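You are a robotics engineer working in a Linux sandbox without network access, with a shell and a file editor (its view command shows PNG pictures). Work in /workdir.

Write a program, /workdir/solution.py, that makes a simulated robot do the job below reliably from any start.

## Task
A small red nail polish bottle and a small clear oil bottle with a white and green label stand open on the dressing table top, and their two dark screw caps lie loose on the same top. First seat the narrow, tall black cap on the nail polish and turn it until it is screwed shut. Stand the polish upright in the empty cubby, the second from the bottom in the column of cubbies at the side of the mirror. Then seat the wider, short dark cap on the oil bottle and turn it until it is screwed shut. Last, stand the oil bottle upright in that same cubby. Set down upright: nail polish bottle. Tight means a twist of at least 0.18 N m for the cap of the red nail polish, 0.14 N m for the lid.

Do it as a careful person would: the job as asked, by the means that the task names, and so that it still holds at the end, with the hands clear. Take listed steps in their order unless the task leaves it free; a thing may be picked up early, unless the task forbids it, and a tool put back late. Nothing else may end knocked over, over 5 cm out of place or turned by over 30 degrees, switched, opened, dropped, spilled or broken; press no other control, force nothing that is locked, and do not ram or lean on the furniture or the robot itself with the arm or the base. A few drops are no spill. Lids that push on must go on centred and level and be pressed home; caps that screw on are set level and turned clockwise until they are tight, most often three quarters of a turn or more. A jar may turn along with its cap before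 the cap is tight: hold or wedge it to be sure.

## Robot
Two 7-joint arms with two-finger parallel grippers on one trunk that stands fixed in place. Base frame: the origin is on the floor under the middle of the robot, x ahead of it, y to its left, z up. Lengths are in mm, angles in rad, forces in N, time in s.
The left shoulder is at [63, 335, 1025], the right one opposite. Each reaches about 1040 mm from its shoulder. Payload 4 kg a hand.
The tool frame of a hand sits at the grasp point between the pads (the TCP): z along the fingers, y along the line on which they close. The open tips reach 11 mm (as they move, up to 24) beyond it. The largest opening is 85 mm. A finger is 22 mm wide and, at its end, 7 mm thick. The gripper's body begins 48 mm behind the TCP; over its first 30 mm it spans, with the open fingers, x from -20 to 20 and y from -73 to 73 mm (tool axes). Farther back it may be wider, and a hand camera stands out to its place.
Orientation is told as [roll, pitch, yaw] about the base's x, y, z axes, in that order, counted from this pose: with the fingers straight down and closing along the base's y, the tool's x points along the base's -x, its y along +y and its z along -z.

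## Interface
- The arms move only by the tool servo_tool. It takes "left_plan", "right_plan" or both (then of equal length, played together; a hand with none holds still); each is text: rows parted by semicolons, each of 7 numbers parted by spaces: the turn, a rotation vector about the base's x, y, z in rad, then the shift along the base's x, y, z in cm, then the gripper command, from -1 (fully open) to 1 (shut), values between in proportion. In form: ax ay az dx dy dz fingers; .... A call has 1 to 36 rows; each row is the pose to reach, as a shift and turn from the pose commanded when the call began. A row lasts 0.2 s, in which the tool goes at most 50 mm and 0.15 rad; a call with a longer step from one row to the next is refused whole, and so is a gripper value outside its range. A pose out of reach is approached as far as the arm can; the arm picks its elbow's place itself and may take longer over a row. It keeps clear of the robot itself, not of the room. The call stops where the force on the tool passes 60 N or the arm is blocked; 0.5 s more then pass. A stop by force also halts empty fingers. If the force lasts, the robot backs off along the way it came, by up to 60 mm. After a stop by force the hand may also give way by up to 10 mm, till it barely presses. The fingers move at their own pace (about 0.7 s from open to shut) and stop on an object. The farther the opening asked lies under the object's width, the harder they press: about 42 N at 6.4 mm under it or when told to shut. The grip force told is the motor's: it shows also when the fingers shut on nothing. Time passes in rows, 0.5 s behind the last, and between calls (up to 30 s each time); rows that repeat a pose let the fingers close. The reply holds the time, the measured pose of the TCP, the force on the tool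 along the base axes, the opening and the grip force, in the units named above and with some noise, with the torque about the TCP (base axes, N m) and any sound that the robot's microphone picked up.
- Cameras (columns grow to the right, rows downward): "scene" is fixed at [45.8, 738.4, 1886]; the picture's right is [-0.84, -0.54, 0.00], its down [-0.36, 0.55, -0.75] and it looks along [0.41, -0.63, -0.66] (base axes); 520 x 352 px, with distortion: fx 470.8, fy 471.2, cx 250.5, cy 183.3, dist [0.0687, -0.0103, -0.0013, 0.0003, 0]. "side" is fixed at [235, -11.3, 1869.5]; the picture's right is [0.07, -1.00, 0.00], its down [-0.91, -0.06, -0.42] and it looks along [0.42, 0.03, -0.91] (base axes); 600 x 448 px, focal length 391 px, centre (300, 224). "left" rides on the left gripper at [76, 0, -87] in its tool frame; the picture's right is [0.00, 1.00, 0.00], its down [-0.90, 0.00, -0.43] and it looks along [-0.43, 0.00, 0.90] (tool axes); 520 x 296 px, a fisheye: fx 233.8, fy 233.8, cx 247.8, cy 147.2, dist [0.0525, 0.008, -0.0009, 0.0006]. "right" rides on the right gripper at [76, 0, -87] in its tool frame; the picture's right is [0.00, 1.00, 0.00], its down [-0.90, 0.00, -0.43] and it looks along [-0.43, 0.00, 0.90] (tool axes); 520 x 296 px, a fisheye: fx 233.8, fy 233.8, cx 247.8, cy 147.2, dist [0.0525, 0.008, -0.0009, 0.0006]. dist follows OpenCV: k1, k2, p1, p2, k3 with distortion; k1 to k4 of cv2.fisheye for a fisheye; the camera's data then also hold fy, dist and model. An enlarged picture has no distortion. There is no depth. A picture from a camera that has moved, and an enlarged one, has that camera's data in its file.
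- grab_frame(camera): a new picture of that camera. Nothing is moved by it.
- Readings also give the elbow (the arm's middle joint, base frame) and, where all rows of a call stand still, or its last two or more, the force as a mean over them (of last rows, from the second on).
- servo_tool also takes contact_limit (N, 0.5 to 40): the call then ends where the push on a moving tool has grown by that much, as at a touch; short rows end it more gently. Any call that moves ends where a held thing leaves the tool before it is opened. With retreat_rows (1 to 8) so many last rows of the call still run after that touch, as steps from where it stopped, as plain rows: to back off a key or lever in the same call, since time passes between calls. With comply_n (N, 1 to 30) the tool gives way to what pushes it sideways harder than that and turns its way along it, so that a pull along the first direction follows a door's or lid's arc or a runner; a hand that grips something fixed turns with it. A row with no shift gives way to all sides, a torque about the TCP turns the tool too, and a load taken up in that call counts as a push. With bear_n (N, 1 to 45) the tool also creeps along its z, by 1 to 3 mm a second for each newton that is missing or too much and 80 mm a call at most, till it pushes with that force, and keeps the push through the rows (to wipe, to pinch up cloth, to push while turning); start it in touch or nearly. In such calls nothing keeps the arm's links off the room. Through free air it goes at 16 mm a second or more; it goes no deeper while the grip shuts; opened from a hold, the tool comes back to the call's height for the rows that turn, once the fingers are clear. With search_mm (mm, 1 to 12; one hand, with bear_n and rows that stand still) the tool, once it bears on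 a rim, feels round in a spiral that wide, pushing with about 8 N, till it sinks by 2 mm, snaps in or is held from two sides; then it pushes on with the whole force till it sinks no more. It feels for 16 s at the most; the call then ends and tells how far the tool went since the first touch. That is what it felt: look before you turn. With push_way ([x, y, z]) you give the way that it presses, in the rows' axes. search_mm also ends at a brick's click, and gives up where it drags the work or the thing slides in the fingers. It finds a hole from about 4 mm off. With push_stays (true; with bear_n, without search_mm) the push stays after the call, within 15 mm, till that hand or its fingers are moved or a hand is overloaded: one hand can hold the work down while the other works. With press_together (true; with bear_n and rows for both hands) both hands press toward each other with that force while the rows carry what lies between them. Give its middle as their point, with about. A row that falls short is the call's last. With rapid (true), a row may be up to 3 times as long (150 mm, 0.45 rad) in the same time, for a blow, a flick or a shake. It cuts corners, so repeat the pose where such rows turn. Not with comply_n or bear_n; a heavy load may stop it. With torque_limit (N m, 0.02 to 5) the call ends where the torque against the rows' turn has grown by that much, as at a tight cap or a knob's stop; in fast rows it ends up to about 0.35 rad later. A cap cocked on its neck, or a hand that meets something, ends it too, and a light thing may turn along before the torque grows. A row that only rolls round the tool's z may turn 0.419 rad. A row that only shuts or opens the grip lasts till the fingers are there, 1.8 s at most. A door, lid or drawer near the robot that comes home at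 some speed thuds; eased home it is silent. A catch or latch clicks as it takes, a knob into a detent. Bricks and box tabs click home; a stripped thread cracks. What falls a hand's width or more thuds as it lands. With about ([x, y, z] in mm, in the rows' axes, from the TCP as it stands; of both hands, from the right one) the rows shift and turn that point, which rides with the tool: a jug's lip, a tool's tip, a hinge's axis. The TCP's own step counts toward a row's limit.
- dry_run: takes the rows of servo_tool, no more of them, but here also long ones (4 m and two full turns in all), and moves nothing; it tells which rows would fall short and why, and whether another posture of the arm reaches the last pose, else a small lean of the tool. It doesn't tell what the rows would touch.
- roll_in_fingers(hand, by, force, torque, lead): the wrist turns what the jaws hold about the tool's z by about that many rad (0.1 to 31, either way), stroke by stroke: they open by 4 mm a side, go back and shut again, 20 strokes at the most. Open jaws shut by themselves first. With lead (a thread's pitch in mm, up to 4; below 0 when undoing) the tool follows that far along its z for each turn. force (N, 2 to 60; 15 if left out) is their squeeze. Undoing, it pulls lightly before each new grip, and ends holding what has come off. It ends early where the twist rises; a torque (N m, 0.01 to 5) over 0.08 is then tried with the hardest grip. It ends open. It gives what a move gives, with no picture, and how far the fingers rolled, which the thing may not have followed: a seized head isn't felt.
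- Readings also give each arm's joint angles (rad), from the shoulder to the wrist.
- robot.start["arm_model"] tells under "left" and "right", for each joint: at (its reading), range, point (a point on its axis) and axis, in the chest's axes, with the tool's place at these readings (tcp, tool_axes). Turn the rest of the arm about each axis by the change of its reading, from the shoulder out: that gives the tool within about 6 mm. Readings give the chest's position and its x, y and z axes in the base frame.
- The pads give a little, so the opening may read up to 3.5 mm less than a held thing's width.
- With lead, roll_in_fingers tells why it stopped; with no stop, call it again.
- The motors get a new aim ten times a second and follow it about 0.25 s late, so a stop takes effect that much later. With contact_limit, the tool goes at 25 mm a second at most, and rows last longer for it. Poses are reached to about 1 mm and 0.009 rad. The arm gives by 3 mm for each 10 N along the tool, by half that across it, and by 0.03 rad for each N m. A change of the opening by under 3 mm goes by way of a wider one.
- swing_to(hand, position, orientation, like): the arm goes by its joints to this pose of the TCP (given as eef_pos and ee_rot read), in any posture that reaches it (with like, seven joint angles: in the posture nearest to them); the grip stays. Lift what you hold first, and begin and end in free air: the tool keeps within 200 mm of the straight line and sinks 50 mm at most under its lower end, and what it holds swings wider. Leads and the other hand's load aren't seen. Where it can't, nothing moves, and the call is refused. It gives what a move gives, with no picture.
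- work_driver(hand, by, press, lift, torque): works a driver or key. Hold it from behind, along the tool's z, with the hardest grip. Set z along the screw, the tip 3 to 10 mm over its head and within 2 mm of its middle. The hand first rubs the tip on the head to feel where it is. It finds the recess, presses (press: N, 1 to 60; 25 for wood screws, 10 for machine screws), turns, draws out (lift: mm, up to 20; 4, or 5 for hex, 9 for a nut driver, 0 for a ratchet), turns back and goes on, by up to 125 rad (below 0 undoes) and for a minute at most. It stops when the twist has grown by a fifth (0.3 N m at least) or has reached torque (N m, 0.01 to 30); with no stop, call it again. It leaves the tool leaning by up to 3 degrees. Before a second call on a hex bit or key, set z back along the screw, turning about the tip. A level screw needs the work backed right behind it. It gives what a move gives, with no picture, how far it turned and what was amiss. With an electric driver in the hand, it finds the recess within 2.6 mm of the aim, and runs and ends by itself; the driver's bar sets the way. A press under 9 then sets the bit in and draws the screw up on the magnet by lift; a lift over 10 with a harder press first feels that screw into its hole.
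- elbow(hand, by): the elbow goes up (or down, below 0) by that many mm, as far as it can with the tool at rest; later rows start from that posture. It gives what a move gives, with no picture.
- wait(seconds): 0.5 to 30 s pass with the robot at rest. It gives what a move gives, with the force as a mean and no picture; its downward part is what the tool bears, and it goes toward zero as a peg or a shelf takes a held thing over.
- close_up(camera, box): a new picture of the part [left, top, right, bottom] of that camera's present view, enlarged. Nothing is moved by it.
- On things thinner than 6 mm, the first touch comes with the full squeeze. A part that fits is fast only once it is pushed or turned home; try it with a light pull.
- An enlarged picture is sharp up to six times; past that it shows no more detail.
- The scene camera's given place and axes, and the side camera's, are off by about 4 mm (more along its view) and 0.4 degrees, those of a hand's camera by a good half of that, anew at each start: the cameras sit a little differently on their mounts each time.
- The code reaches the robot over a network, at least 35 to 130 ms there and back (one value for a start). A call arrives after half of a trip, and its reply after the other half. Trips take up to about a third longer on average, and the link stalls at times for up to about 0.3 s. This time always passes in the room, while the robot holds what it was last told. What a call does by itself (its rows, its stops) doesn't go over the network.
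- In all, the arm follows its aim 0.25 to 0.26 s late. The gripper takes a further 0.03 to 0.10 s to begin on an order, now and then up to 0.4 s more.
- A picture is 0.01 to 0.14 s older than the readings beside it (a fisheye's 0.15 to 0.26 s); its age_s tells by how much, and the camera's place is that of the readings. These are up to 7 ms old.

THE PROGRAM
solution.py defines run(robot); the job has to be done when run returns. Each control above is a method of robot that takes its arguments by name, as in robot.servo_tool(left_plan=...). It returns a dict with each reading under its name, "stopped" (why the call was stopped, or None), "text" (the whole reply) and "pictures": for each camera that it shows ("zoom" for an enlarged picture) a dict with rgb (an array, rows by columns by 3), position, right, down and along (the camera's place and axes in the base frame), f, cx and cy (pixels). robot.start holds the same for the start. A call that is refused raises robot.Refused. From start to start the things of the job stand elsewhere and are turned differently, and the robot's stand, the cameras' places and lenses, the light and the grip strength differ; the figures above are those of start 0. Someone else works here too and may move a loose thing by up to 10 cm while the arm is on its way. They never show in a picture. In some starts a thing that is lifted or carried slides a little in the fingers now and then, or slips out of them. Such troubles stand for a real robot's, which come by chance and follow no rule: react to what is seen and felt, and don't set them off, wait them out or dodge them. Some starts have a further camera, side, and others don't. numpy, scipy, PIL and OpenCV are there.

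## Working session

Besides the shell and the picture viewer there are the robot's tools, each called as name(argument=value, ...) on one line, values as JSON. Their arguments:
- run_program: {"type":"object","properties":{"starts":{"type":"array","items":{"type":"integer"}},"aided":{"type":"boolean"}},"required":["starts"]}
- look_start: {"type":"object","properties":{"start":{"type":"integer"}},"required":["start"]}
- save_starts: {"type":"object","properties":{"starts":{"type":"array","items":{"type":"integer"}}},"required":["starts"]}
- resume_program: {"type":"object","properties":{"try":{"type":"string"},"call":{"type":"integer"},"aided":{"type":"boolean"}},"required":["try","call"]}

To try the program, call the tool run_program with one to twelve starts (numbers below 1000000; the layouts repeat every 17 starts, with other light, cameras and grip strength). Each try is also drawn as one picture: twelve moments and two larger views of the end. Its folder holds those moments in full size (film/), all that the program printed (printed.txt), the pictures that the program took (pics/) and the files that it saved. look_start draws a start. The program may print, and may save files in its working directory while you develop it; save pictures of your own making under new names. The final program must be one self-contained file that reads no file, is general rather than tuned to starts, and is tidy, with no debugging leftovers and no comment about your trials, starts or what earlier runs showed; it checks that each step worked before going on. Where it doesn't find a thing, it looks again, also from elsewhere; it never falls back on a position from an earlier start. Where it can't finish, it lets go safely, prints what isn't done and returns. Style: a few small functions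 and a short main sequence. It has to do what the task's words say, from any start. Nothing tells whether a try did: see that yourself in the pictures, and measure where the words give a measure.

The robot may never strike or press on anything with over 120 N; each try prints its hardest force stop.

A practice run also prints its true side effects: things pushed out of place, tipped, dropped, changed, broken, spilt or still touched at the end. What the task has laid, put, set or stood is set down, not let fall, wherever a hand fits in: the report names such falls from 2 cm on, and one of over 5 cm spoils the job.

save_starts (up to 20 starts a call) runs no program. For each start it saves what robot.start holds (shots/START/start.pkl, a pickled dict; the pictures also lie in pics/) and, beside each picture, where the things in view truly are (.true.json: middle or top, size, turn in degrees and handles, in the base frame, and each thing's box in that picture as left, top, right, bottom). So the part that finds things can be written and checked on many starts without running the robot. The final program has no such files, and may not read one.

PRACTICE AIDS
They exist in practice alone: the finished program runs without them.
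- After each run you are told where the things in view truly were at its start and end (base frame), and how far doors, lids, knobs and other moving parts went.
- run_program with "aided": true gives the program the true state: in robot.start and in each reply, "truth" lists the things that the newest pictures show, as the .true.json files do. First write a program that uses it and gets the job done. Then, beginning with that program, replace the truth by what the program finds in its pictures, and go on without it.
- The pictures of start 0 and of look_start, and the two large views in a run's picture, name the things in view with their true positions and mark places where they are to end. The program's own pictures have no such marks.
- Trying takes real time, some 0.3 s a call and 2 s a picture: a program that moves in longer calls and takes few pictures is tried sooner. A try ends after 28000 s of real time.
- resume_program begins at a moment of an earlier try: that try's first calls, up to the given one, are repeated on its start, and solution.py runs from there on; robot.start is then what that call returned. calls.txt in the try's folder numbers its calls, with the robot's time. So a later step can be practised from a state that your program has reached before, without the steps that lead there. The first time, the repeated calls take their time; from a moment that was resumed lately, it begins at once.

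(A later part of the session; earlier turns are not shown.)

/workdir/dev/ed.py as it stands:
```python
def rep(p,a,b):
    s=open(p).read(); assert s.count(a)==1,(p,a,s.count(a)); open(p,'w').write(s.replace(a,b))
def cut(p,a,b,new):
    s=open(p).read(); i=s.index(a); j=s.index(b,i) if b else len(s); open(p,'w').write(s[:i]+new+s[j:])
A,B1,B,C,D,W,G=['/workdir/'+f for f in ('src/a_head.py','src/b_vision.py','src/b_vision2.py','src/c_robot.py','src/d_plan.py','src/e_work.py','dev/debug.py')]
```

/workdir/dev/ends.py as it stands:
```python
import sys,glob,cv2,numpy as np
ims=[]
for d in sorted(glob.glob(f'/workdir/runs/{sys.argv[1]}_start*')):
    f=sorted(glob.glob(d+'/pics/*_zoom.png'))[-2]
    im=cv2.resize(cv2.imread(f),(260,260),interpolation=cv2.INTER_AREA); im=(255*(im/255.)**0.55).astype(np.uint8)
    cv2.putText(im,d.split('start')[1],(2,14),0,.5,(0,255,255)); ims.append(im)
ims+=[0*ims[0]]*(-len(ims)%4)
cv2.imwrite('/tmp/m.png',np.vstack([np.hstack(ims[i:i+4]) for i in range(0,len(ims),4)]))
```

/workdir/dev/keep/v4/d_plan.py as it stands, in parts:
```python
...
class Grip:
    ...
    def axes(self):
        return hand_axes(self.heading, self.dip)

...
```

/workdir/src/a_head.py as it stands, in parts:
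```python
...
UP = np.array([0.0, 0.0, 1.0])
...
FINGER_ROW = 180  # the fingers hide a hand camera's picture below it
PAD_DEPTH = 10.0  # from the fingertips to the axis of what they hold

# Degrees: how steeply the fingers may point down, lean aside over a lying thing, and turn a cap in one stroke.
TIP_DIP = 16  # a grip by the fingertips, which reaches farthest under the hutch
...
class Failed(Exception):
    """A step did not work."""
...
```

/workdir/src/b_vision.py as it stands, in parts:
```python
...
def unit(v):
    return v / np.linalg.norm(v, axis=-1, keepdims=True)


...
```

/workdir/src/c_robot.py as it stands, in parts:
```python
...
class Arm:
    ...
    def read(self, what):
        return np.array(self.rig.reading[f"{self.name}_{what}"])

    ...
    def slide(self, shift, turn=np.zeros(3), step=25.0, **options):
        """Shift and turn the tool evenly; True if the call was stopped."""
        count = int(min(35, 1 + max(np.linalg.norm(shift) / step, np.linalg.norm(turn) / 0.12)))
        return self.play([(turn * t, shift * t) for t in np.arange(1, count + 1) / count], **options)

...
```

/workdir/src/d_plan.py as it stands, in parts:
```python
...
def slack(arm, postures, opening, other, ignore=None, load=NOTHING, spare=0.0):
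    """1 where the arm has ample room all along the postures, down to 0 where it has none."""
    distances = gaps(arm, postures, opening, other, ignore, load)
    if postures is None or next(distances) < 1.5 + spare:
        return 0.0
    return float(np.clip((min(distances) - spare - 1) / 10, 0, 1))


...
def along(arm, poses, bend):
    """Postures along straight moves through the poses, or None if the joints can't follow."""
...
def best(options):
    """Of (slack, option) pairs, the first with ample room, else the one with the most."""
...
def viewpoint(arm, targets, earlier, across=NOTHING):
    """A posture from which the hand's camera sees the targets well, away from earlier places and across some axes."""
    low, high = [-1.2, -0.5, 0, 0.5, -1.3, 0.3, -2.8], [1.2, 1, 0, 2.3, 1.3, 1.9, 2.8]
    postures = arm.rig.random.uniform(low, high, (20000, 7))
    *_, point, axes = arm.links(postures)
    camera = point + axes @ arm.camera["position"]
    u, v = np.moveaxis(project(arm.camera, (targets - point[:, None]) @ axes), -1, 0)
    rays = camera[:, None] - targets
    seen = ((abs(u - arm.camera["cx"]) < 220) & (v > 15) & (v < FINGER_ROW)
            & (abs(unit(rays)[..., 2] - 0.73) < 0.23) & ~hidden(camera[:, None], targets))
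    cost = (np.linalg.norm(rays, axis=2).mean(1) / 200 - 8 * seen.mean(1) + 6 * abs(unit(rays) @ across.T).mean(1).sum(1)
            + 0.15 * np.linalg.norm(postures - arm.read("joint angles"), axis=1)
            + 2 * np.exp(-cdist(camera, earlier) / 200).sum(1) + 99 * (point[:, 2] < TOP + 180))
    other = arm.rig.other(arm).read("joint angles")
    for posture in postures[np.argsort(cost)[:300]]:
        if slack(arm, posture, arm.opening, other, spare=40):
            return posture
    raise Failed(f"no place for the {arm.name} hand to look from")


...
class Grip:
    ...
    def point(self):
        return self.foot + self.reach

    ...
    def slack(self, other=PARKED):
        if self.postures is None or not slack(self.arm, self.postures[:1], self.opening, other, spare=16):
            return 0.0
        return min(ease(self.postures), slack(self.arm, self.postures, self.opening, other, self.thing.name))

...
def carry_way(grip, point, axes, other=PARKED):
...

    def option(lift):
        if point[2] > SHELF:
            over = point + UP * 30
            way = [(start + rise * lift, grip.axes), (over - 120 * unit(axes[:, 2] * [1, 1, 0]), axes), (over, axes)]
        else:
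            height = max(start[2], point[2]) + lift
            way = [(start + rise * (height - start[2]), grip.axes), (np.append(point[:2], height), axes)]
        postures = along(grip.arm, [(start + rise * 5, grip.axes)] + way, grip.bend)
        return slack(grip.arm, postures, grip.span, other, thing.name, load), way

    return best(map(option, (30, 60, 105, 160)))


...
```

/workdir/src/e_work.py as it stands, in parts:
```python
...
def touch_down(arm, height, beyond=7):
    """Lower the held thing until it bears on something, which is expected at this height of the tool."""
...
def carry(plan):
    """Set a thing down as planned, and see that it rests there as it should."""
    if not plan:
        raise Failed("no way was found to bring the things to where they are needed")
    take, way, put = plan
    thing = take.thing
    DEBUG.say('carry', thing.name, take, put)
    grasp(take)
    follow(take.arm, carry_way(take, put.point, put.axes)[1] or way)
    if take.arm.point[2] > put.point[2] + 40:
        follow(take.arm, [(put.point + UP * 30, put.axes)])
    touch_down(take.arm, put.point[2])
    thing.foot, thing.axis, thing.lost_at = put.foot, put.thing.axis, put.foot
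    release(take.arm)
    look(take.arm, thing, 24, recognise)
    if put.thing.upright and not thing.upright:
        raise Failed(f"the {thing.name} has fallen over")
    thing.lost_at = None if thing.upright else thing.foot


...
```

```bash
cd /workdir && python3 - <<'EOF'
import sys; sys.path.insert(0,'dev')
from ed import *
rep(D,'''- 8 * seen.mean(1) + 6 * abs(unit(rays) @ across.T).mean(1).sum(1)
            + 0.15 * np.linalg.norm(postures - arm.read("joint angles"), axis=1)
''','''- 8 * seen.mean(1)
            + 6 * abs(unit(rays) @ across.T).mean(1).sum(1)
            + 0.15 * np.linalg.norm(postures - arm.read("joint angles"), axis=1)
''')
rep(D,'''    def option(lift):
''','''    def room(poses, points):
        return slack(grip.arm, along(grip.arm, poses, grip.bend), grip.span, other, thing.name, points)

    def option(lift):
''')
rep(D,'''        postures = along(grip.arm, [(start + rise * 5, grip.axes)] + way, grip.bend)
        return slack(grip.arm, postures, grip.span, other, thing.name, load), way

    return best(map(option, (30, 60, 105, 160)))
''','''        as_held = room([(start + rise * 5, grip.axes)] + way, load)
        return (as_held if as_held <= 0.5 else min(as_held, 0.5 + room(way, load - SAG * grip.axes[2]))), way

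    return best(map(option, (30, 45, 60, 105, 160)))
''')
rep(A,'''PAD_DEPTH = 10.0  # from the fingertips to the axis of what they hold
''','''PAD_DEPTH = 10.0  # from the fingertips to the axis of what they hold
SAG = 18.0  # how far a thing may slide down in the fingers and still be held
''')
rep(W,'''    touch_down(take.arm, put.point[2])
''','''    touch_down(take.arm, put.point[2])
    if take.arm.point[2] > put.point[2] + SAG + 4:
        take.arm.slide(UP * 15)
        raise Failed(f"the {thing.name} has come down on something else")
''')
EOF
sed -n '/^def carry_way/,/^def pickups/p' src/d_plan.py; cd dev; (OMP_NUM_THREADS=1 timeout 330 python3 t_plan.py 9 0 1 2 3 4 5 6 7 > /tmp/a.txt 2>&1 &); OMP_NUM_THREADS=1 timeout 330 python3 t_plan.py 8 10 11 12 13 14 15 16 > /tmp/b.txt 2>&1; sleep 20; cat /tmp/a.txt /tmp/b.txt | sed -E 's/[lr]\[[^]]*\]h-?[0-9]+//g; s/b-?1//g; s/ off-?[0-9]+//; s/take h-?[0-9]+/take/' | cut -c1-170
```

```text
def carry_way(grip, point, axes, other=PARKED):
    """(slack, poses) of the lowest good way to bring the gripped thing to just over a tool pose."""
    thing, start = grip.thing, grip.point
    load = (thing.points + grip.foot - start) @ grip.axes
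    rise = grip.axes[:, 2] / grip.axes[2, 2] if grip.dip in UNDER_DIPS else UP  # out from under the hutch first

    def room(poses, points):
        return slack(grip.arm, along(grip.arm, poses, grip.bend), grip.span, other, thing.name, points)

    def option(lift):
        if point[2] > SHELF:
            over = point + UP * 30
            way = [(start + rise * lift, grip.axes), (over - 120 * unit(axes[:, 2] * [1, 1, 0]), axes), (over, axes)]
        else:
            height = max(start[2], point[2]) + lift
            way = [(start + rise * (height - start[2]), grip.axes), (np.append(point[:2], height), axes)]
        as_held = room([(start + rise * 5, grip.axes)] + way, load)
        return (as_held if as_held <= 0.5 else min(as_held, 0.5 + room(way, load - SAG * grip.axes[2]))), way

    return best(map(option, (30, 45, 60, 105, 160)))


def pickups(rig, thing, wanted=bool):
start 9
     nail d60>d60 lift45 s1.0 | HOLD d10 s1.0 s1.0 take s1.0 lift69 | nail d25>d25 lift30 s1.0 t47
     HOLD d22 s1.0 s1.0 take s1.0 lift110 | oil  d25>d25 lift30 s1.0 t2
start 0
     HOLD d10 s1.0 s1.0 take s1.0 lift69 | nail d25>d25 lift30 s1.0 t1
     HOLD d10 s1.0 s1.0 take s1.0 lift110 | oil  d25>d25 lift30 s1.0 t2
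start 1
     nail d25>d25 lift30 s1.0 | tall d60>d60 lift105 s1.0 | HOLD d10 s1.0 s1.0 take s1.0 lift69 | nail d25>d25 lift30 s1.0 t20
     oil  d21>d21 lift30 s1.0 | HOLD d22 s1.0 s1.0 take s1.0 lift110 | oil  d25>d25 lift30 s1.0 t16
start 2
     nail d25>d25 lift30 s1.0 | HOLD d10 s1.0 s1.0 take s1.0 lift69 | nail d25>d25 lift30 s1.0 t10
     oil  d25>d25 lift30 s1.0 | HOLD d22 s1.0 s1.0 take s1.0 lift110 | oil  d25>d25 lift30 s1.0 t7
start 3
     nail d60>d60 lift30 s1.0 | tall d60>d60 lift105 s1.0 | HOLD d10 s1.0 s1.0 take s1.0 lift69 | nail d25>d25 lift45 s1.0 t15
start 8
     nail d25>d25 lift30 s1.0 | HOLD d10 s1.0 s1.0 take s1.0 lift69 | nail d25>d25 lift105 s1.0 t12
     shor d25>d25 lift30 s1.0 | HOLD d22 s1.0 s1.0 take s1.0 lift110 | oil  d25>d25 lift105 s1.0 t7
start 10
     nail d25>d25 lift30 s1.0 | tall d25>d25 lift30 s1.0 | HOLD d10 s1.0 s1.0 take s1.0 lift69 | nail d25>d25 lift30 s1.0 t19
     HOLD d10 s1.0 s1.0 take s1.0 lift110 | oil  d25>d25 lift30 s1.0 t2
start 11
     HOLD d10 s1.0 s1.0 take s1.0 lift69 | nail d25>d25 lift30 s1.0 t2
     HOLD d10 s1.0 s1.0 take s1.0 lift110 | oil  d25>d25 lift30 s1.0 t5
start 12
     tall d25>d25 lift30 s1.0 | HOLD d10 s1.0 s1.0 take s1.0 lift69 | nail d25>d25 lift30 s1.0 t4
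     oil  d25>d25 lift30 s1.0 | HOLD d22 s1.0 s1.0 take s1.0 lift184 | oil  d25>d25 lift30 s1.0 t6
start 13
     nail d25>d25 lift30 s1.0 | HOLD d10 s1.0 s1.0 take s1.0 lift69 | nail d25>d25 lift30 s1.0 t18
     HOLD d10 s1.0 s1.0 take s1.0 lift110 | oil  d25>d25 lift30 s1.0 t2
start 14
     HOLD d10 s1.0 s1.0 take s0.7 lift99 | nail d25>d25 lift30 s1.0 t2
     HOLD d10 s1.0 s1.0 take s1.0 lift110 | oil  d25>d25 lift30 s1.0 t2
start 15
     tall d25>d25 lift105 s1.0 | HOLD d10 s1.0 s1.0 take s1.0 lift69 | nail d25>d25 lift30 s1.0 t4
     oil  d25>d25 lift30 s1.0 | HOLD d10 s1.0 s1.0 take s1.0 lift110 | oil  d25>d25 lift30 s1.0 t11
start 16
     HOLD d10 s0.8 s1.0 take s1.0 lift84 | nail d25>d25 lift30 s1.0 t1
     HOLD d10 s0.5 s1.0 take s1.0 lift110 | oil  d25>d25 lift30 s1.0 t6
```

```bash
cd /workdir; cat /tmp/a.txt | tail -30; cat dev/final.sh; ls src dev/keep; diff <(cat solution.py) dev/keep/final_042.py && echo same
```

```text
start 9
     nail l[-282  146]h45d60b1>l[-284  -68]h0d60b1 lift45 s1.0 | HOLD r[-284  -68]h90d10b-1 s1.0 off-30 s1.0 take h-30 s1.0 lift69 | nail r[-284  -68]h90d25b-1>r[-17 -45]h-30d25b-1 lift30 s1.0 t47
     HOLD l[-214  126]h-75d22b-1 s1.0 off0 s1.0 take h30 s1.0 lift110 | oil  r[-214  126]h-15d25b-1>r[-17  15]h0d25b-1 lift30 s1.0 t2
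start 0
     HOLD r[-288  147]h15d10b-1 s1.0 off0 s1.0 take h-15 s1.0 lift69 | nail r[-288  147]h0d25b-1>r[-17 -45]h-30d25b-1 lift30 s1.0 t1
     HOLD r[-344  247]h30d10b-1 s1.0 off0 s1.0 take h-45 s1.0 lift110 | oil  r[-344  247]h30d25b-1>r[-17  15]h0d25b-1 lift30 s1.0 t2
start 1
     nail r[-176  278]h75d25b-1>r[-319  177]h75d25b-1 lift30 s1.0 | tall l[-299  241]h45d60b1>l[-319   72]h90d60b1 lift105 s1.0 | HOLD r[-320  176]h30d10b-1 s1.0 off0 s1.0 take h-30 s1.0 lift69 | nail r[-320  176]h75d25b-1>r[-17  45]h30d25b-1 lift30 s1.0 t20
     oil  l[-82 100]h15d21b-1>l[-214  -33]h-15d21b-1 lift30 s1.0 | HOLD l[-212  -33]h60d22b-1 s1.0 off0 s1.0 take h105 s1.0 lift110 | oil  r[-212  -33]h30d25b-1>r[-17 -15]h0d25b-1 lift30 s1.0 t16
start 2
     nail l[-129   -2]h15d25b-1>l[-249  -68]h30d25b-1 lift30 s1.0 | HOLD r[-251  -68]h120d10b-1 s1.0 off0 s1.0 take h30 s1.0 lift69 | nail r[-251  -68]h15d25b-1>r[-17  45]h30d25b-1 lift30 s1.0 t10
     oil  r[-146  162]h75d25b-1>r[-214  107]h90d25b-1 lift30 s1.0 | HOLD r[-215  107]h0d22b1 s1.0 off0 s1.0 take h-75 s1.0 lift110 | oil  r[-215  107]h45d25b-1>r[-17 -15]h0d25b-1 lift30 s1.0 t7
start 3
     nail l[-214  213]h30d60b1>l[-319  177]h-15d60b1 lift30 s1.0 | tall l[-299  241]h45d60b1>l[-319  -68]h75d60b1 lift105 s1.0 | HOLD r[-316  179]h30d10b-1 s1.0 off0 s1.0 take h0 s1.0 lift69 | nail r[-316  179]h45d25b-1>r[-17  45]h30d25b-1 lift45 s1.0 t15
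     HOLD r[-274   90]h15d22b-1 s1.0 off0 s1.0 take h-45 s0.5 lift110 | oil  r[-274   90]h45d25b-1>r[-17 -15]h0d25b-1 lift30 s1.0 t3
start 4
     nail r[-132  248]h60d25b-1>r[-319  142]h60d25b-1 lift30 s1.0 | HOLD r[-322  143]h30d10b-1 s1.0 off0 s1.0 take h30 s1.0 lift69 | nail r[-322  143]h60d25b-1>r[-17  45]h30d25b-1 lift30 s1.0 t14
     HOLD l[-163  -63]h60d10b-1 s1.0 off60 s1.0 take h75 s1.0 lift110 | oil  l[-163  -63]h30d25b-1>l[-27 -25]h-15d25b-1 lift30 s1.0 t5
#!/bin/bash
cd /workdir; cat src/*.py | grep -v 'DEBUG\.' > solution.py
python3 -c "import ast;ast.parse(open('/workdir/solution.py').read())"; wc -l solution.py; awk 'length>120{print FILENAME": "FNR}' solution.py
python3 -m pyflakes solution.py 2>/dev/null
dev/keep:
final_035.py
final_036.py
final_042.py
t_survey.py
v1
v2
v3
v4
v5
v6
v7
v8
v9

src:
a_head.py
b_vision.py
b_vision2.py
c_robot.py
d_plan.py
e_work.py
same
```

```bash
cd /workdir; pgrep -af python | head; ls /tmp/*.txt; grep -c FAILED /tmp/*.txt; bash dev/final.sh; diff dev/keep/final_042.py solution.py; cp solution.py dev/keep/final_043.py
```

```text
15083 timeout 330 python3 t_plan.py 9 0 1 2 3 4 5 6 7
/tmp/a.txt
/tmp/b.txt
/tmp/full.txt
/tmp/g0.txt
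/tmp/g1.txt
/tmp/l0.txt
/tmp/l1.txt
/tmp/lie1.txt
/tmp/lie2.txt
/tmp/log.txt
/tmp/p1.txt
/tmp/p2.txt
/tmp/r1.txt
/tmp/a.txt:0
/tmp/b.txt:0
/tmp/full.txt:0
/tmp/g0.txt:0
/tmp/g1.txt:2
/tmp/l0.txt:0
/tmp/l1.txt:0
/tmp/lie1.txt:4
/tmp/lie2.txt:2
/tmp/log.txt:0
/tmp/p1.txt:0
/tmp/p2.txt:0
/tmp/r1.txt:2
1338 solution.py
57a58
> SAG = 18.0  # how far a thing may slide down in the fingers and still be held
689c690,691
<     cost = (np.linalg.norm(rays, axis=2).mean(1) / 200 - 8 * seen.mean(1) + 6 * abs(unit(rays) @ across.T).mean(1).sum(1)
---
>     cost = (np.linalg.norm(rays, axis=2).mean(1) / 200 - 8 * seen.mean(1)
>             + 6 * abs(unit(rays) @ across.T).mean(1).sum(1)
799a802,804
>     def room(poses, points):
>         return slack(grip.arm, along(grip.arm, poses, grip.bend), grip.span, other, thing.name, points)
> 
807,808c812,813
<         postures = along(grip.arm, [(start + rise * 5, grip.axes)] + way, grip.bend)
<         return slack(grip.arm, postures, grip.span, other, thing.name, load), way
---
>         as_held = room([(start + rise * 5, grip.axes)] + way, load)
>         return (as_held if as_held <= 0.5 else min(as_held, 0.5 + room(way, load - SAG * grip.axes[2]))), way
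810c815
<     return best(map(option, (30, 60, 105, 160)))
---
>     return best(map(option, (30, 45, 60, 105, 160)))
1154a1160,1162
>     if take.arm.point[2] > put.point[2] + SAG + 4:
>         take.arm.slide(UP * 15)
>         raise Failed(f"the {thing.name} has come down on something else")
```

run_program(starts=[1072,1074,1075,1076,1077,1078,1079,1080,1081,1082,1083,1084])

```text
start 1072: the program ran to its end; ended at 651 s after 315 calls; force stops 0; side effects: none; picture: runs/043_start1072/film.png
truly, at the start (base frame, mm): nail polish bottle middle [877.0, 109.0, 769.0], turned 105.0 degrees; second hutch cubby top [805.0, -212.0, 1078.0], turned -135.0 degrees; oil dropper bottle middle [818.0, -83.0, 790.0], turned -3.0 degrees
truly, at the end (base frame, mm): nail polish bottle middle [822.0, -163.0, 1097.0], turned 88.0 degrees; second hutch cubby top [805.0, -212.0, 1078.0], turned -135.0 degrees; oil dropper bottle middle [779.0, -204.0, 1118.0], turned -61.0 degrees
truly, parts that move: water spray pump slides from 0 (shut) to 5 (open) mm: -0 at the start, -0 to -0 on the way, -0 at the end; white roller drum turns from 0 (shut) to 360 (open) degrees: -1.6 at the start, -1.6 to -1.6 on the way, -1.6 at the end; hair pin case lid turns from 0 (shut) to 115 (open) degrees: -0 at the start, -0 to -0 on the way, -0 at the end; upper dressing table drawer slides from 0 (shut) to 265 (open) mm: 0 at the start, 0 to 0 on the way, 0 at the end; wide dressing table drawer slides from 0 (shut) to 265 (open) mm: 0 at the start, 0 to 0 on the way, 0 at the end; lower dressing table drawer slides from 0 (shut) to 265 (open) mm: 0 at the start, 0 to 0 on the way, 0 at the end
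The tall cap is tight at 0.27 N m.
The short cap is tight at 0.20 N m.

start 1074: the program ran to its end; ended at 1418 s after 537 calls; force stops 0; side effects: nail polish was dropped, not set down; nail polish bottle was let fall 8 cm into its place; picture: runs/043_start1074/film.png
truly, at the start (base frame, mm): nail polish bottle middle [804.0, 90.0, 769.0], turned 14.0 degrees; second hutch cubby top [805.0, -212.0, 1078.0], turned -135.0 degrees; oil dropper bottle middle [675.0, 45.0, 790.0], turned 120.0 degrees
truly, at the end (base frame, mm): nail polish bottle middle [706.0, 56.0, 769.0], turned -7.0 degrees; second hutch cubby top [805.0, -212.0, 1078.0], turned -135.0 degrees; oil dropper bottle middle [675.0, 45.0, 790.0], turned 120.0 degrees
truly, parts that move: white roller drum turns from 0 (shut) to 360 (open) degrees: -1.6 at the start, -1.6 to -1.6 on the way, -1.6 at the end; hair pin case lid turns from 0 (shut) to 115 (open) degrees: -0 at the start, -0 to -0 on the way, -0 at the end; upper dressing table drawer slides from 0 (shut) to 265 (open) mm: 0 at the start, 0 to 0 on the way, 0 at the end; wide dressing table drawer slides from 0 (shut) to 265 (open) mm: 0 at the start, 0 to 0 on the way, 0 at the end; lower dressing table drawer slides from 0 (shut) to 265 (open) mm: 0 at the start, 0 to 0 on the way, 0 at the end; water spray pump slides from 0 (shut) to 5 (open) mm: -0 at the start, -0 to -0 on the way, -0 at the end; scent pump slides from 0 (shut) to 2 (open) mm: -0 at the start, -0 to -0 on the way, -0 at the end
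Trying again: the left hand does not hold the nail polish.
The tall cap is tight at 0.27 N m.
Trying again: the right hand was stopped: stopped in row 10 (right hand): the held thing left the tool; the commanded pose is now the measured one.
Trying again: no way was found to bring the things to where they are needed.
Trying again: no way was found to bring the things to where they are needed.
Trying again: no way was found to bring the things to where they are needed.
Trying again: no way was found to bring the things to where they are needed.
Trying again: no way was found to bring the things to where they are needed.
Trying again: no way was found to bring the things to where they are needed.
Trying again: no way was found to bring the things to where they are needed.
Not done: stand the nail polish in the cubby; screw the oil bottle shut; stand the oil bottle in the cubby; check that the nail polish still stands there (it failed again and again).

start 1075: the program ran to its end; ended at 539 s after 283 calls; force stops 0; side effects: none; picture: runs/043_start1075/film.png
truly, at the start (base frame, mm): nail polish bottle middle [816.0, 57.0, 769.0], turned -131.0 degrees; second hutch cubby top [734.0, -212.0, 1078.0], turned -135.0 degrees; oil dropper bottle middle [574.0, -141.0, 790.0], turned -148.0 degrees; hair spray can middle [707.0, -269.0, 1377.0], turned -135.0 degrees; lid middle [707.0, -269.0, 1444.0], turned -135.0 degrees
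truly, at the end (base frame, mm): nail polish bottle middle [745.0, -172.0, 1097.0], turned -169.0 degrees; second hutch cubby top [734.0, -212.0, 1078.0], turned -135.0 degrees; oil dropper bottle middle [701.0, -208.0, 1118.0], turned -171.0 degrees
truly, parts that move: water spray pump slides from 0 (shut) to 5 (open) mm: -0 at the start, -0 to -0 on the way, -0 at the end; hair pin case lid turns from 0 (shut) to 115 (open) degrees: -0 at the start, -0 to -0 on the way, -0 at the end; upper dressing table drawer slides from 0 (shut) to 265 (open) mm: 0 at the start, 0 to 0 on the way, 0 at the end; white roller drum turns from 0 (shut) to 360 (open) degrees: -1.6 at the start, -1.6 to -1.6 on the way, -1.6 at the end; lower dressing table drawer slides from 0 (shut) to 265 (open) mm: 0 at the start, 0 to 0 on the way, 0 at the end; wide dressing table drawer slides from 0 (shut) to 265 (open) mm: 0 at the start, 0 to 0 on the way, 0 at the end
The tall cap is tight at 0.27 N m.
The short cap is tight at 0.22 N m.

start 1076: the program ran to its end; ended at 515 s after 256 calls; force stops 0; side effects: none; picture: runs/043_start1076/film.png
truly, at the start (base frame, mm): nail polish bottle middle [479.0, 20.0, 769.0], turned -15.0 degrees; second hutch cubby top [769.0, -181.0, 1078.0], turned -90.0 degrees; oil dropper bottle middle [483.0, -239.0, 790.0], turned 49.0 degrees; water spray pump middle [753.0, 42.0, 1045.0], slid to -0.0 (shut 0.0, open 5.0); shampoo cap middle [749.0, -34.0, 1048.0], turned -30.0 degrees; lotion cap middle [728.0, -112.0, 1024.0], turned -50.0 degrees
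truly, at the end (base frame, mm): nail polish bottle middle [752.0, -140.0, 1097.0], turned -60.0 degrees; second hutch cubby top [769.0, -181.0, 1078.0], turned -90.0 degrees; oil dropper bottle middle [741.0, -217.0, 1118.0], turned 63.0 degrees
truly, parts that move: water spray pump slides from 0 (shut) to 5 (open) mm: -0 at the start, -0 to -0 on the way, -0 at the end; scent pump slides from 0 (shut) to 2 (open) mm: -0 at the start, -0 to -0 on the way, -0 at the end; white roller drum turns from 0 (shut) to 360 (open) degrees: -1.6 at the start, -1.6 to -1.6 on the way, -1.6 at the end; upper dressing table drawer slides from 0 (shut) to 265 (open) mm: 0 at the start, 0 to 0 on the way, 0 at the end; hair pin case lid turns from 0 (shut) to 115 (open) degrees: -0 at the start, -0 to -0 on the way, -0 at the end; wide dressing table drawer slides from 0 (shut) to 265 (open) mm: 0 at the start, 0 to 0 on the way, 0 at the end; serum pump slides from 0 (shut) to 7 (open) mm: -0 at the start, -0 to -0 on the way, -0 at the end; bare refill drum turns from 0 (shut) to 360 (open) degrees: 0 at the start, 0 to 0 on the way, 0 at the end
The tall cap is tight at 0.28 N m.
The short cap is tight at 0.21 N m.

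start 1077: the program ran to its end; ended at 880 s after 432 calls; force stops 0; side effects: none; picture: runs/043_start1077/film.png
truly, at the start (base frame, mm): nail polish bottle middle [595.0, 102.0, 769.0], turned -144.0 degrees; second hutch cubby top [734.0, -141.0, 1078.0], turned -135.0 degrees; oil dropper bottle middle [537.0, 141.0, 790.0], turned -72.0 degrees; hair spray can middle [707.0, -198.0, 1377.0], turned -135.0 degrees; lid middle [707.0, -198.0, 1444.0], turned -135.0 degrees; hand cream tube middle [709.0, -143.0, 977.0], turned -115.0 degrees
truly, at the end (base frame, mm): nail polish bottle middle [751.0, -96.0, 1097.0], turned 122.0 degrees; second hutch cubby top [734.0, -141.0, 1078.0], turned -135.0 degrees; oil dropper bottle middle [706.0, -145.0, 1118.0], turned -119.0 degrees
truly, parts that move: water spray pump slides from 0 (shut) to 5 (open) mm: -0 at the start, -0 to -0 on the way, -0 at the end; upper dressing table drawer slides from 0 (shut) to 265 (open) mm: 0 at the start, 0 to 0 on the way, 0 at the end; lower dressing table drawer slides from 0 (shut) to 265 (open) mm: 0 at the start, 0 to 0 on the way, 0 at the end; white roller drum turns from 0 (shut) to 360 (open) degrees: -1.6 at the start, -1.6 to -1.6 on the way, -1.6 at the end; wide dressing table drawer slides from 0 (shut) to 265 (open) mm: 0 at the start, 0 to 0 on the way, 0 at the end; bare refill drum turns from 0 (shut) to 360 (open) degrees: 0 at the start, 0 to 0 on the way, 0 at the end; hair pin case lid turns from 0 (shut) to 115 (open) degrees: -0 at the start, -0 to -0 on the way, -0 at the end; scent pump slides from 0 (shut) to 2 (open) mm: -0 at the start, -0 to -0 on the way, -0 at the end
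Trying again: the nail polish is not where it was expected.
The tall cap is tight at 0.26 N m.
Trying again: the left hand was stopped: stopped in row 10 (left hand): the held thing left the tool; the commanded pose is now the measured one.
The short cap is tight at 0.21 N m.

start 1078: the program ran to its end; ended at 549 s after 283 calls; force stops 0; side effects: none; picture: runs/043_start1078/film.png
truly, at the start (base frame, mm): nail polish bottle middle [738.0, -76.0, 769.0], turned 168.0 degrees; second hutch cubby top [734.0, -212.0, 1078.0], turned -135.0 degrees; oil dropper bottle middle [604.0, 116.0, 790.0], turned -20.0 degrees; hair spray can middle [707.0, -269.0, 1377.0], turned -135.0 degrees; lid middle [707.0, -269.0, 1444.0], turned -135.0 degrees
truly, at the end (base frame, mm): nail polish bottle middle [754.0, -171.0, 1097.0], turned 179.0 degrees; second hutch cubby top [734.0, -212.0, 1078.0], turned -135.0 degrees; oil dropper bottle middle [707.0, -215.0, 1118.0], turned -64.0 degrees
truly, parts that move: white roller drum turns from 0 (shut) to 360 (open) degrees: -1.6 at the start, -1.6 to -1.6 on the way, -1.6 at the end; upper dressing table drawer slides from 0 (shut) to 265 (open) mm: 0 at the start, 0 to 0 on the way, 0 at the end; hair pin case lid turns from 0 (shut) to 115 (open) degrees: -0 at the start, -0 to -0 on the way, -0 at the end; lower dressing table drawer slides from 0 (shut) to 265 (open) mm: 0 at the start, 0 to 0 on the way, 0 at the end; wide dressing table drawer slides from 0 (shut) to 265 (open) mm: 0 at the start, 0 to 0 on the way, 0 at the end; water spray pump slides from 0 (shut) to 5 (open) mm: -0 at the start, -0 to -0 on the way, -0 at the end
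The tall cap is tight at 0.26 N m.
The short cap is tight at 0.21 N m.

start 1079: the program ran to its end; ended at 653 s after 337 calls; force stops 0; side effects: none; picture: runs/043_start1079/film.png
truly, at the start (base frame, mm): nail polish bottle middle [447.0, -366.0, 769.0], turned -50.0 degrees; second hutch cubby top [522.0, -636.0, 1078.0], turned -135.0 degrees; oil dropper bottle middle [517.0, -281.0, 790.0], turned 177.0 degrees; lotion cap middle [542.0, -559.0, 1024.0], turned -95.0 degrees; hair spray can middle [495.0, -693.0, 1377.0], turned -135.0 degrees; shampoo cap middle [612.0, -518.0, 1048.0], turned -75.0 degrees; body lotion bottle middle [542.0, -559.0, 965.0], turned -95.0 degrees; lid middle [495.0, -693.0, 1444.0], turned -135.0 degrees; hand cream tube middle [497.0, -638.0, 977.0], turned -115.0 degrees
truly, at the end (base frame, mm): nail polish bottle middle [477.0, -654.0, 1097.0], turned -25.0 degrees; second hutch cubby top [522.0, -636.0, 1078.0], turned -135.0 degrees; oil dropper bottle middle [520.0, -611.0, 1118.0], turned -172.0 degrees; lotion cap middle [542.0, -559.0, 1024.0], turned -95.0 degrees; cap of the red nail polish middle [477.0, -654.0, 1123.0], turned -43.0 degrees; lid middle [520.0, -611.0, 1153.0], turned 5.0 degrees; body lotion bottle middle [542.0, -559.0, 965.0], turned -95.0 degrees; hand cream tube middle [497.0, -638.0, 977.0], turned -115.0 degrees; shampoo cap middle [612.0, -518.0, 1048.0], turned -75.0 degrees; perfume cap middle [605.0, -472.0, 928.0], turned -135.0 degrees; tube cap middle [497.0, -638.0, 913.0], turned -115.0 degrees; shampoo bottle middle [612.0, -518.0, 975.0], turned -75.0 degrees; miniature perfume bottle middle [605.0, -472.0, 916.0], turned -135.0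 degrees; blue lid middle [630.0, -470.0, 925.0], turned -135.0 degrees; water spray pump middle [668.0, -467.0, 1045.0], slid to -0.0 (shut 0.0, open 5.0); eye gel pot middle [630.0, -470.0, 916.0], turned -135.0 degrees
truly, parts that move: water spray pump slides from 0 (shut) to 5 (open) mm: -0 at the start, -0 to -0 on the way, -0 at the end; white roller drum turns from 0 (shut) to 360 (open) degrees: -1.6 at the start, -1.6 to -1.6 on the way, -1.6 at the end; scent pump slides from 0 (shut) to 2 (open) mm: -0 at the start, -0 to -0 on the way, -0 at the end; wide dressing table drawer slides from 0 (shut) to 265 (open) mm: 0 at the start, 0 to 0 on the way, 0 at the end; bare refill drum turns from 0 (shut) to 360 (open) degrees: 0 at the start, 0 to 0 on the way, 0 at the end; upper dressing table drawer slides from 0 (shut) to 265 (open) mm: 0 at the start, 0 to 0 on the way, 0 at the end; hair pin case lid turns from 0 (shut) to 115 (open) degrees: -0 at the start, -0 to -0 on the way, -0 at the end; lower dressing table drawer slides from 0 (shut) to 265 (open) mm: 0 at the start, 0 to 0 on the way, 0 at the end
Trying again: the nail polish is not where it was expected.
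The tall cap is tight at 0.27 N m.
The short cap is tight at 0.22 N m.

start 1080: the program ran to its end; ended at 1094 s after 462 calls; force stops 0; side effects: none; picture: runs/043_start1080/film.png
truly, at the start (base frame, mm): nail polish bottle middle [487.0, 15.0, 769.0], turned -125.0 degrees; second hutch cubby top [769.0, -131.0, 1078.0], turned -90.0 degrees; oil dropper bottle middle [555.0, -5.0, 790.0], turned -108.0 degrees; water spray pump middle [753.0, 92.0, 1045.0], slid to -0.0 (shut 0.0, open 5.0); shampoo cap middle [749.0, 16.0, 1048.0], turned -30.0 degrees
truly, at the end (base frame, mm): nail polish bottle middle [749.0, -175.0, 1097.0], turned 76.0 degrees; second hutch cubby top [769.0, -131.0, 1078.0], turned -90.0 degrees; oil dropper bottle middle [747.0, -117.0, 1118.0], turned -94.0 degrees; white lint roller middle [540.0, 285.0, 764.0], turned -92.0 degrees
truly, parts that move: water spray pump slides from 0 (shut) to 5 (open) mm: -0 at the start, -0 to -0 on the way, -0 at the end; white roller drum turns from 0 (shut) to 360 (open) degrees: -1.6 at the start, -1.6 to -1.6 on the way, -1.6 at the end; scent pump slides from 0 (shut) to 2 (open) mm: -0 at the start, -0 to -0 on the way, -0 at the end; upper dressing table drawer slides from 0 (shut) to 265 (open) mm: 0 at the start, 0 to 0 on the way, 0 at the end; hair pin case lid turns from 0 (shut) to 115 (open) degrees: -0 at the start, -0 to -0 on the way, -0 at the end; lower dressing table drawer slides from 0 (shut) to 265 (open) mm: 0 at the start, 0 to 0 on the way, 0 at the end; wide dressing table drawer slides from 0 (shut) to 265 (open) mm: 0 at the start, 0 to 0 on the way, 0 at the end; bare refill drum turns from 0 (shut) to 360 (open) degrees: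 0 at the start, 0 to 0 on the way, 0 at the end
The tall cap is tight at 0.28 N m.
Trying again: the right hand does not hold the nail polish.
Trying again: the right hand does not hold the nail polish.
The short cap is tight at 0.21 N m.

start 1081: the program ran to its end; ended at 853 s after 381 calls; force stops 0; side effects: none; picture: runs/043_start1081/film.png
truly, at the start (base frame, mm): nail polish bottle middle [902.0, 204.0, 769.0], turned 34.0 degrees; second hutch cubby top [805.0, -141.0, 1078.0], turned -135.0 degrees; oil dropper bottle middle [521.0, 62.0, 790.0], turned -179.0 degrees; hair spray can middle [778.0, -198.0, 1377.0], turned -135.0 degrees
truly, at the end (base frame, mm): nail polish bottle middle [818.0, -97.0, 1097.0], turned -30.0 degrees; second hutch cubby top [805.0, -141.0, 1078.0], turned -135.0 degrees; oil dropper bottle middle [778.0, -138.0, 1118.0], turned 141.0 degrees
truly, parts that move: upper dressing table drawer slides from 0 (shut) to 265 (open) mm: 0 at the start, 0 to 0 on the way, 0 at the end; white roller drum turns from 0 (shut) to 360 (open) degrees: -1.6 at the start, -1.6 to -1.6 on the way, -1.6 at the end; wide dressing table drawer slides from 0 (shut) to 265 (open) mm: 0 at the start, 0 to 0 on the way, 0 at the end; bare refill drum turns from 0 (shut) to 360 (open) degrees: 0 at the start, 0 to 0 on the way, 0 at the end; scent pump slides from 0 (shut) to 2 (open) mm: -0 at the start, -0 to -0 on the way, -0 at the end; hair pin case lid turns from 0 (shut) to 115 (open) degrees: -0 at the start, -0 to -0 on the way, -0 at the end; water spray pump slides from 0 (shut) to 5 (open) mm: -0 at the start, -0 to -0 on the way, -0 at the end; lower dressing table drawer slides from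 0 (shut) to 265 (open) mm: 0 at the start, 0 to 0 on the way, 0 at the end
Trying again: the nail polish is not where it was expected.
Trying again: the left hand was stopped: stopped in row 7 (left hand): the held thing left the tool; the commanded pose is now the measured one.
The tall cap is tight at 0.25 N m.
The short cap is tight at 0.21 N m.

start 1082: the program ran to its end; ended at 460 s after 230 calls; force stops 0; side effects: none; picture: runs/043_start1082/film.png
truly, at the start (base frame, mm): nail polish bottle middle [549.0, 163.0, 769.0], turned 152.0 degrees; second hutch cubby top [869.0, -131.0, 1078.0], turned -90.0 degrees; oil dropper bottle middle [551.0, -45.0, 790.0], turned 122.0 degrees
truly, at the end (base frame, mm): nail polish bottle middle [849.0, -101.0, 1097.0], turned 108.0 degrees; second hutch cubby top [869.0, -131.0, 1078.0], turned -90.0 degrees; oil dropper bottle middle [829.0, -158.0, 1118.0], turned 135.0 degrees
truly, parts that move: water spray pump slides from 0 (shut) to 5 (open) mm: -0 at the start, -0 to -0 on the way, -0 at the end; white roller drum turns from 0 (shut) to 360 (open) degrees: -1.6 at the start, -1.6 to -1.6 on the way, -1.6 at the end; scent pump slides from 0 (shut) to 2 (open) mm: -0 at the start, -0 to -0 on the way, -0 at the end; bare refill drum turns from 0 (shut) to 360 (open) degrees: 0 at the start, 0 to 0 on the way, 0 at the end; upper dressing table drawer slides from 0 (shut) to 265 (open) mm: 0 at the start, 0 to 0 on the way, 0 at the end; hair pin case lid turns from 0 (shut) to 115 (open) degrees: -0 at the start, -0 to -0 on the way, -0 at the end; wide dressing table drawer slides from 0 (shut) to 265 (open) mm: 0 at the start, 0 to 0 on the way, 0 at the end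; lower dressing table drawer slides from 0 (shut) to 265 (open) mm: 0 at the start, 0 to 0 on the way, 0 at the end
The tall cap is tight at 0.25 N m.
The short cap is tight at 0.21 N m.

start 1083: the program ran to its end; ended at 718 s after 377 calls; force stops 0; side effects: none; picture: runs/043_start1083/film.png
truly, at the start (base frame, mm): nail polish bottle middle [473.0, -1.0, 769.0], turned -89.0 degrees; second hutch cubby top [663.0, -141.0, 1078.0], turned -135.0 degrees; oil dropper bottle middle [740.0, 134.0, 790.0], turned -71.0 degrees; hair spray can middle [636.0, -198.0, 1377.0], turned -135.0 degrees; lid middle [636.0, -198.0, 1444.0], turned -135.0 degrees; lotion cap middle [683.0, -64.0, 1024.0], turned -95.0 degrees; hand cream tube middle [638.0, -143.0, 977.0], turned -115.0 degrees; body lotion bottle middle [683.0, -64.0, 965.0], turned -95.0 degrees; tube cap middle [638.0, -143.0, 913.0], turned -115.0 degrees; jar candle middle [665.0, -141.0, 1575.0], turned -135.0 degrees; shampoo cap middle [753.0, -23.0, 1048.0], turned -75.0 degrees
truly, at the end (base frame, mm): nail polish bottle middle [679.0, -101.0, 1097.0], turned -95.0 degrees; second hutch cubby top [663.0, -141.0, 1078.0], turned -135.0 degrees; oil dropper bottle middle [636.0, -143.0, 1118.0], turned -86.0 degrees; lid middle [636.0, -143.0, 1153.0], turned 5.0 degrees
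truly, parts that move: water spray pump slides from 0 (shut) to 5 (open) mm: -0 at the start, -0 to -0 on the way, -0 at the end; upper dressing table drawer slides from 0 (shut) to 265 (open) mm: 0 at the start, 0 to 0 on the way, 0 at the end; white roller drum turns from 0 (shut) to 360 (open) degrees: -1.6 at the start, -1.6 to -1.6 on the way, -1.6 at the end; hair pin case lid turns from 0 (shut) to 115 (open) degrees: -0 at the start, -0 to -0 on the way, -0 at the end; wide dressing table drawer slides from 0 (shut) to 265 (open) mm: 0 at the start, 0 to 0 on the way, 0 at the end; lower dressing table drawer slides from 0 (shut) to 265 (open) mm: 0 at the start, 0 to 0 on the way, 0 at the end
Trying again: the nail polish is not where it was expected.
The tall cap is tight at 0.27 N m.
The short cap is tight at 0.23 N m.

start 1084: the program ran to its end; ended at 882 s after 413 calls; force stops 0; side effects: none; picture: runs/043_start1084/film.png
truly, at the start (base frame, mm): nail polish bottle middle [670.0, 25.0, 769.0], turned 114.0 degrees; second hutch cubby top [734.0, -212.0, 1078.0], turned -135.0 degrees; oil dropper bottle middle [471.0, -41.0, 790.0], turned 20.0 degrees; hair spray can middle [707.0, -269.0, 1377.0], turned -135.0 degrees; lid middle [707.0, -269.0, 1444.0], turned -135.0 degrees
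truly, at the end (base frame, mm): nail polish bottle middle [754.0, -168.0, 1097.0], turned -57.0 degrees; second hutch cubby top [734.0, -212.0, 1078.0], turned -135.0 degrees; oil dropper bottle middle [713.0, -210.0, 1118.0], turned 20.0 degrees
truly, parts that move: upper dressing table drawer slides from 0 (shut) to 265 (open) mm: 0 at the start, 0 to 0 on the way, 0 at the end; hair pin case lid turns from 0 (shut) to 115 (open) degrees: -0 at the start, -0 to -0 on the way, -0 at the end; white roller drum turns from 0 (shut) to 360 (open) degrees: -1.6 at the start, -1.6 to -1.6 on the way, -1.6 at the end; water spray pump slides from 0 (shut) to 5 (open) mm: -0 at the start, -0 to -0 on the way, -0 at the end; wide dressing table drawer slides from 0 (shut) to 265 (open) mm: 0 at the start, 0 to 0 on the way, 0 at the end; bare refill drum turns from 0 (shut) to 360 (open) degrees: 0 at the start, 0 to 0 on the way, 0 at the end; scent pump slides from 0 (shut) to 2 (open) mm: -0 at the start, -0 to -0 on the way, -0 at the end; lower dressing table drawer slides from 0 (shut) to 265 (open) mm: 0 at the start, 0 to 0 on the way, 0 at the end
Trying again: the right hand was stopped: stopped in row 1 (right hand): the held thing left the tool; the commanded pose is now the measured one.
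Trying again: the left hand does not hold the nail polish.
The tall cap is tight at 0.25 N m.
The short cap is tight at 0.20 N m.
```

```bash
cd /workdir; python3 dev/ends.py 043; cat runs/043_start1074/printed.txt | cut -c1-200; grep -n "" runs/043_start1074/calls.txt | wc -l; grep -n -i "left the tool" runs/043_start1074/calls.txt | cut -c1-200
```

```text
Trying again: the left hand does not hold the nail polish.
The tall cap is tight at 0.27 N m.
Trying again: the right hand was stopped: stopped in row 10 (right hand): the held thing left the tool; the commanded pose is now the measured one.
Trying again: no way was found to bring the things to where they are needed.
Trying again: no way was found to bring the things to where they are needed.
Trying again: no way was found to bring the things to where they are needed.
Trying again: no way was found to bring the things to where they are needed.
Trying again: no way was found to bring the things to where they are needed.
Trying again: no way was found to bring the things to where they are needed.
Trying again: no way was found to bring the things to where they are needed.
Not done: stand the nail polish in the cubby; screw the oil bottle shut; stand the oil bottle in the cubby; check that the nail polish still stands there (it failed again and again).
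537
```

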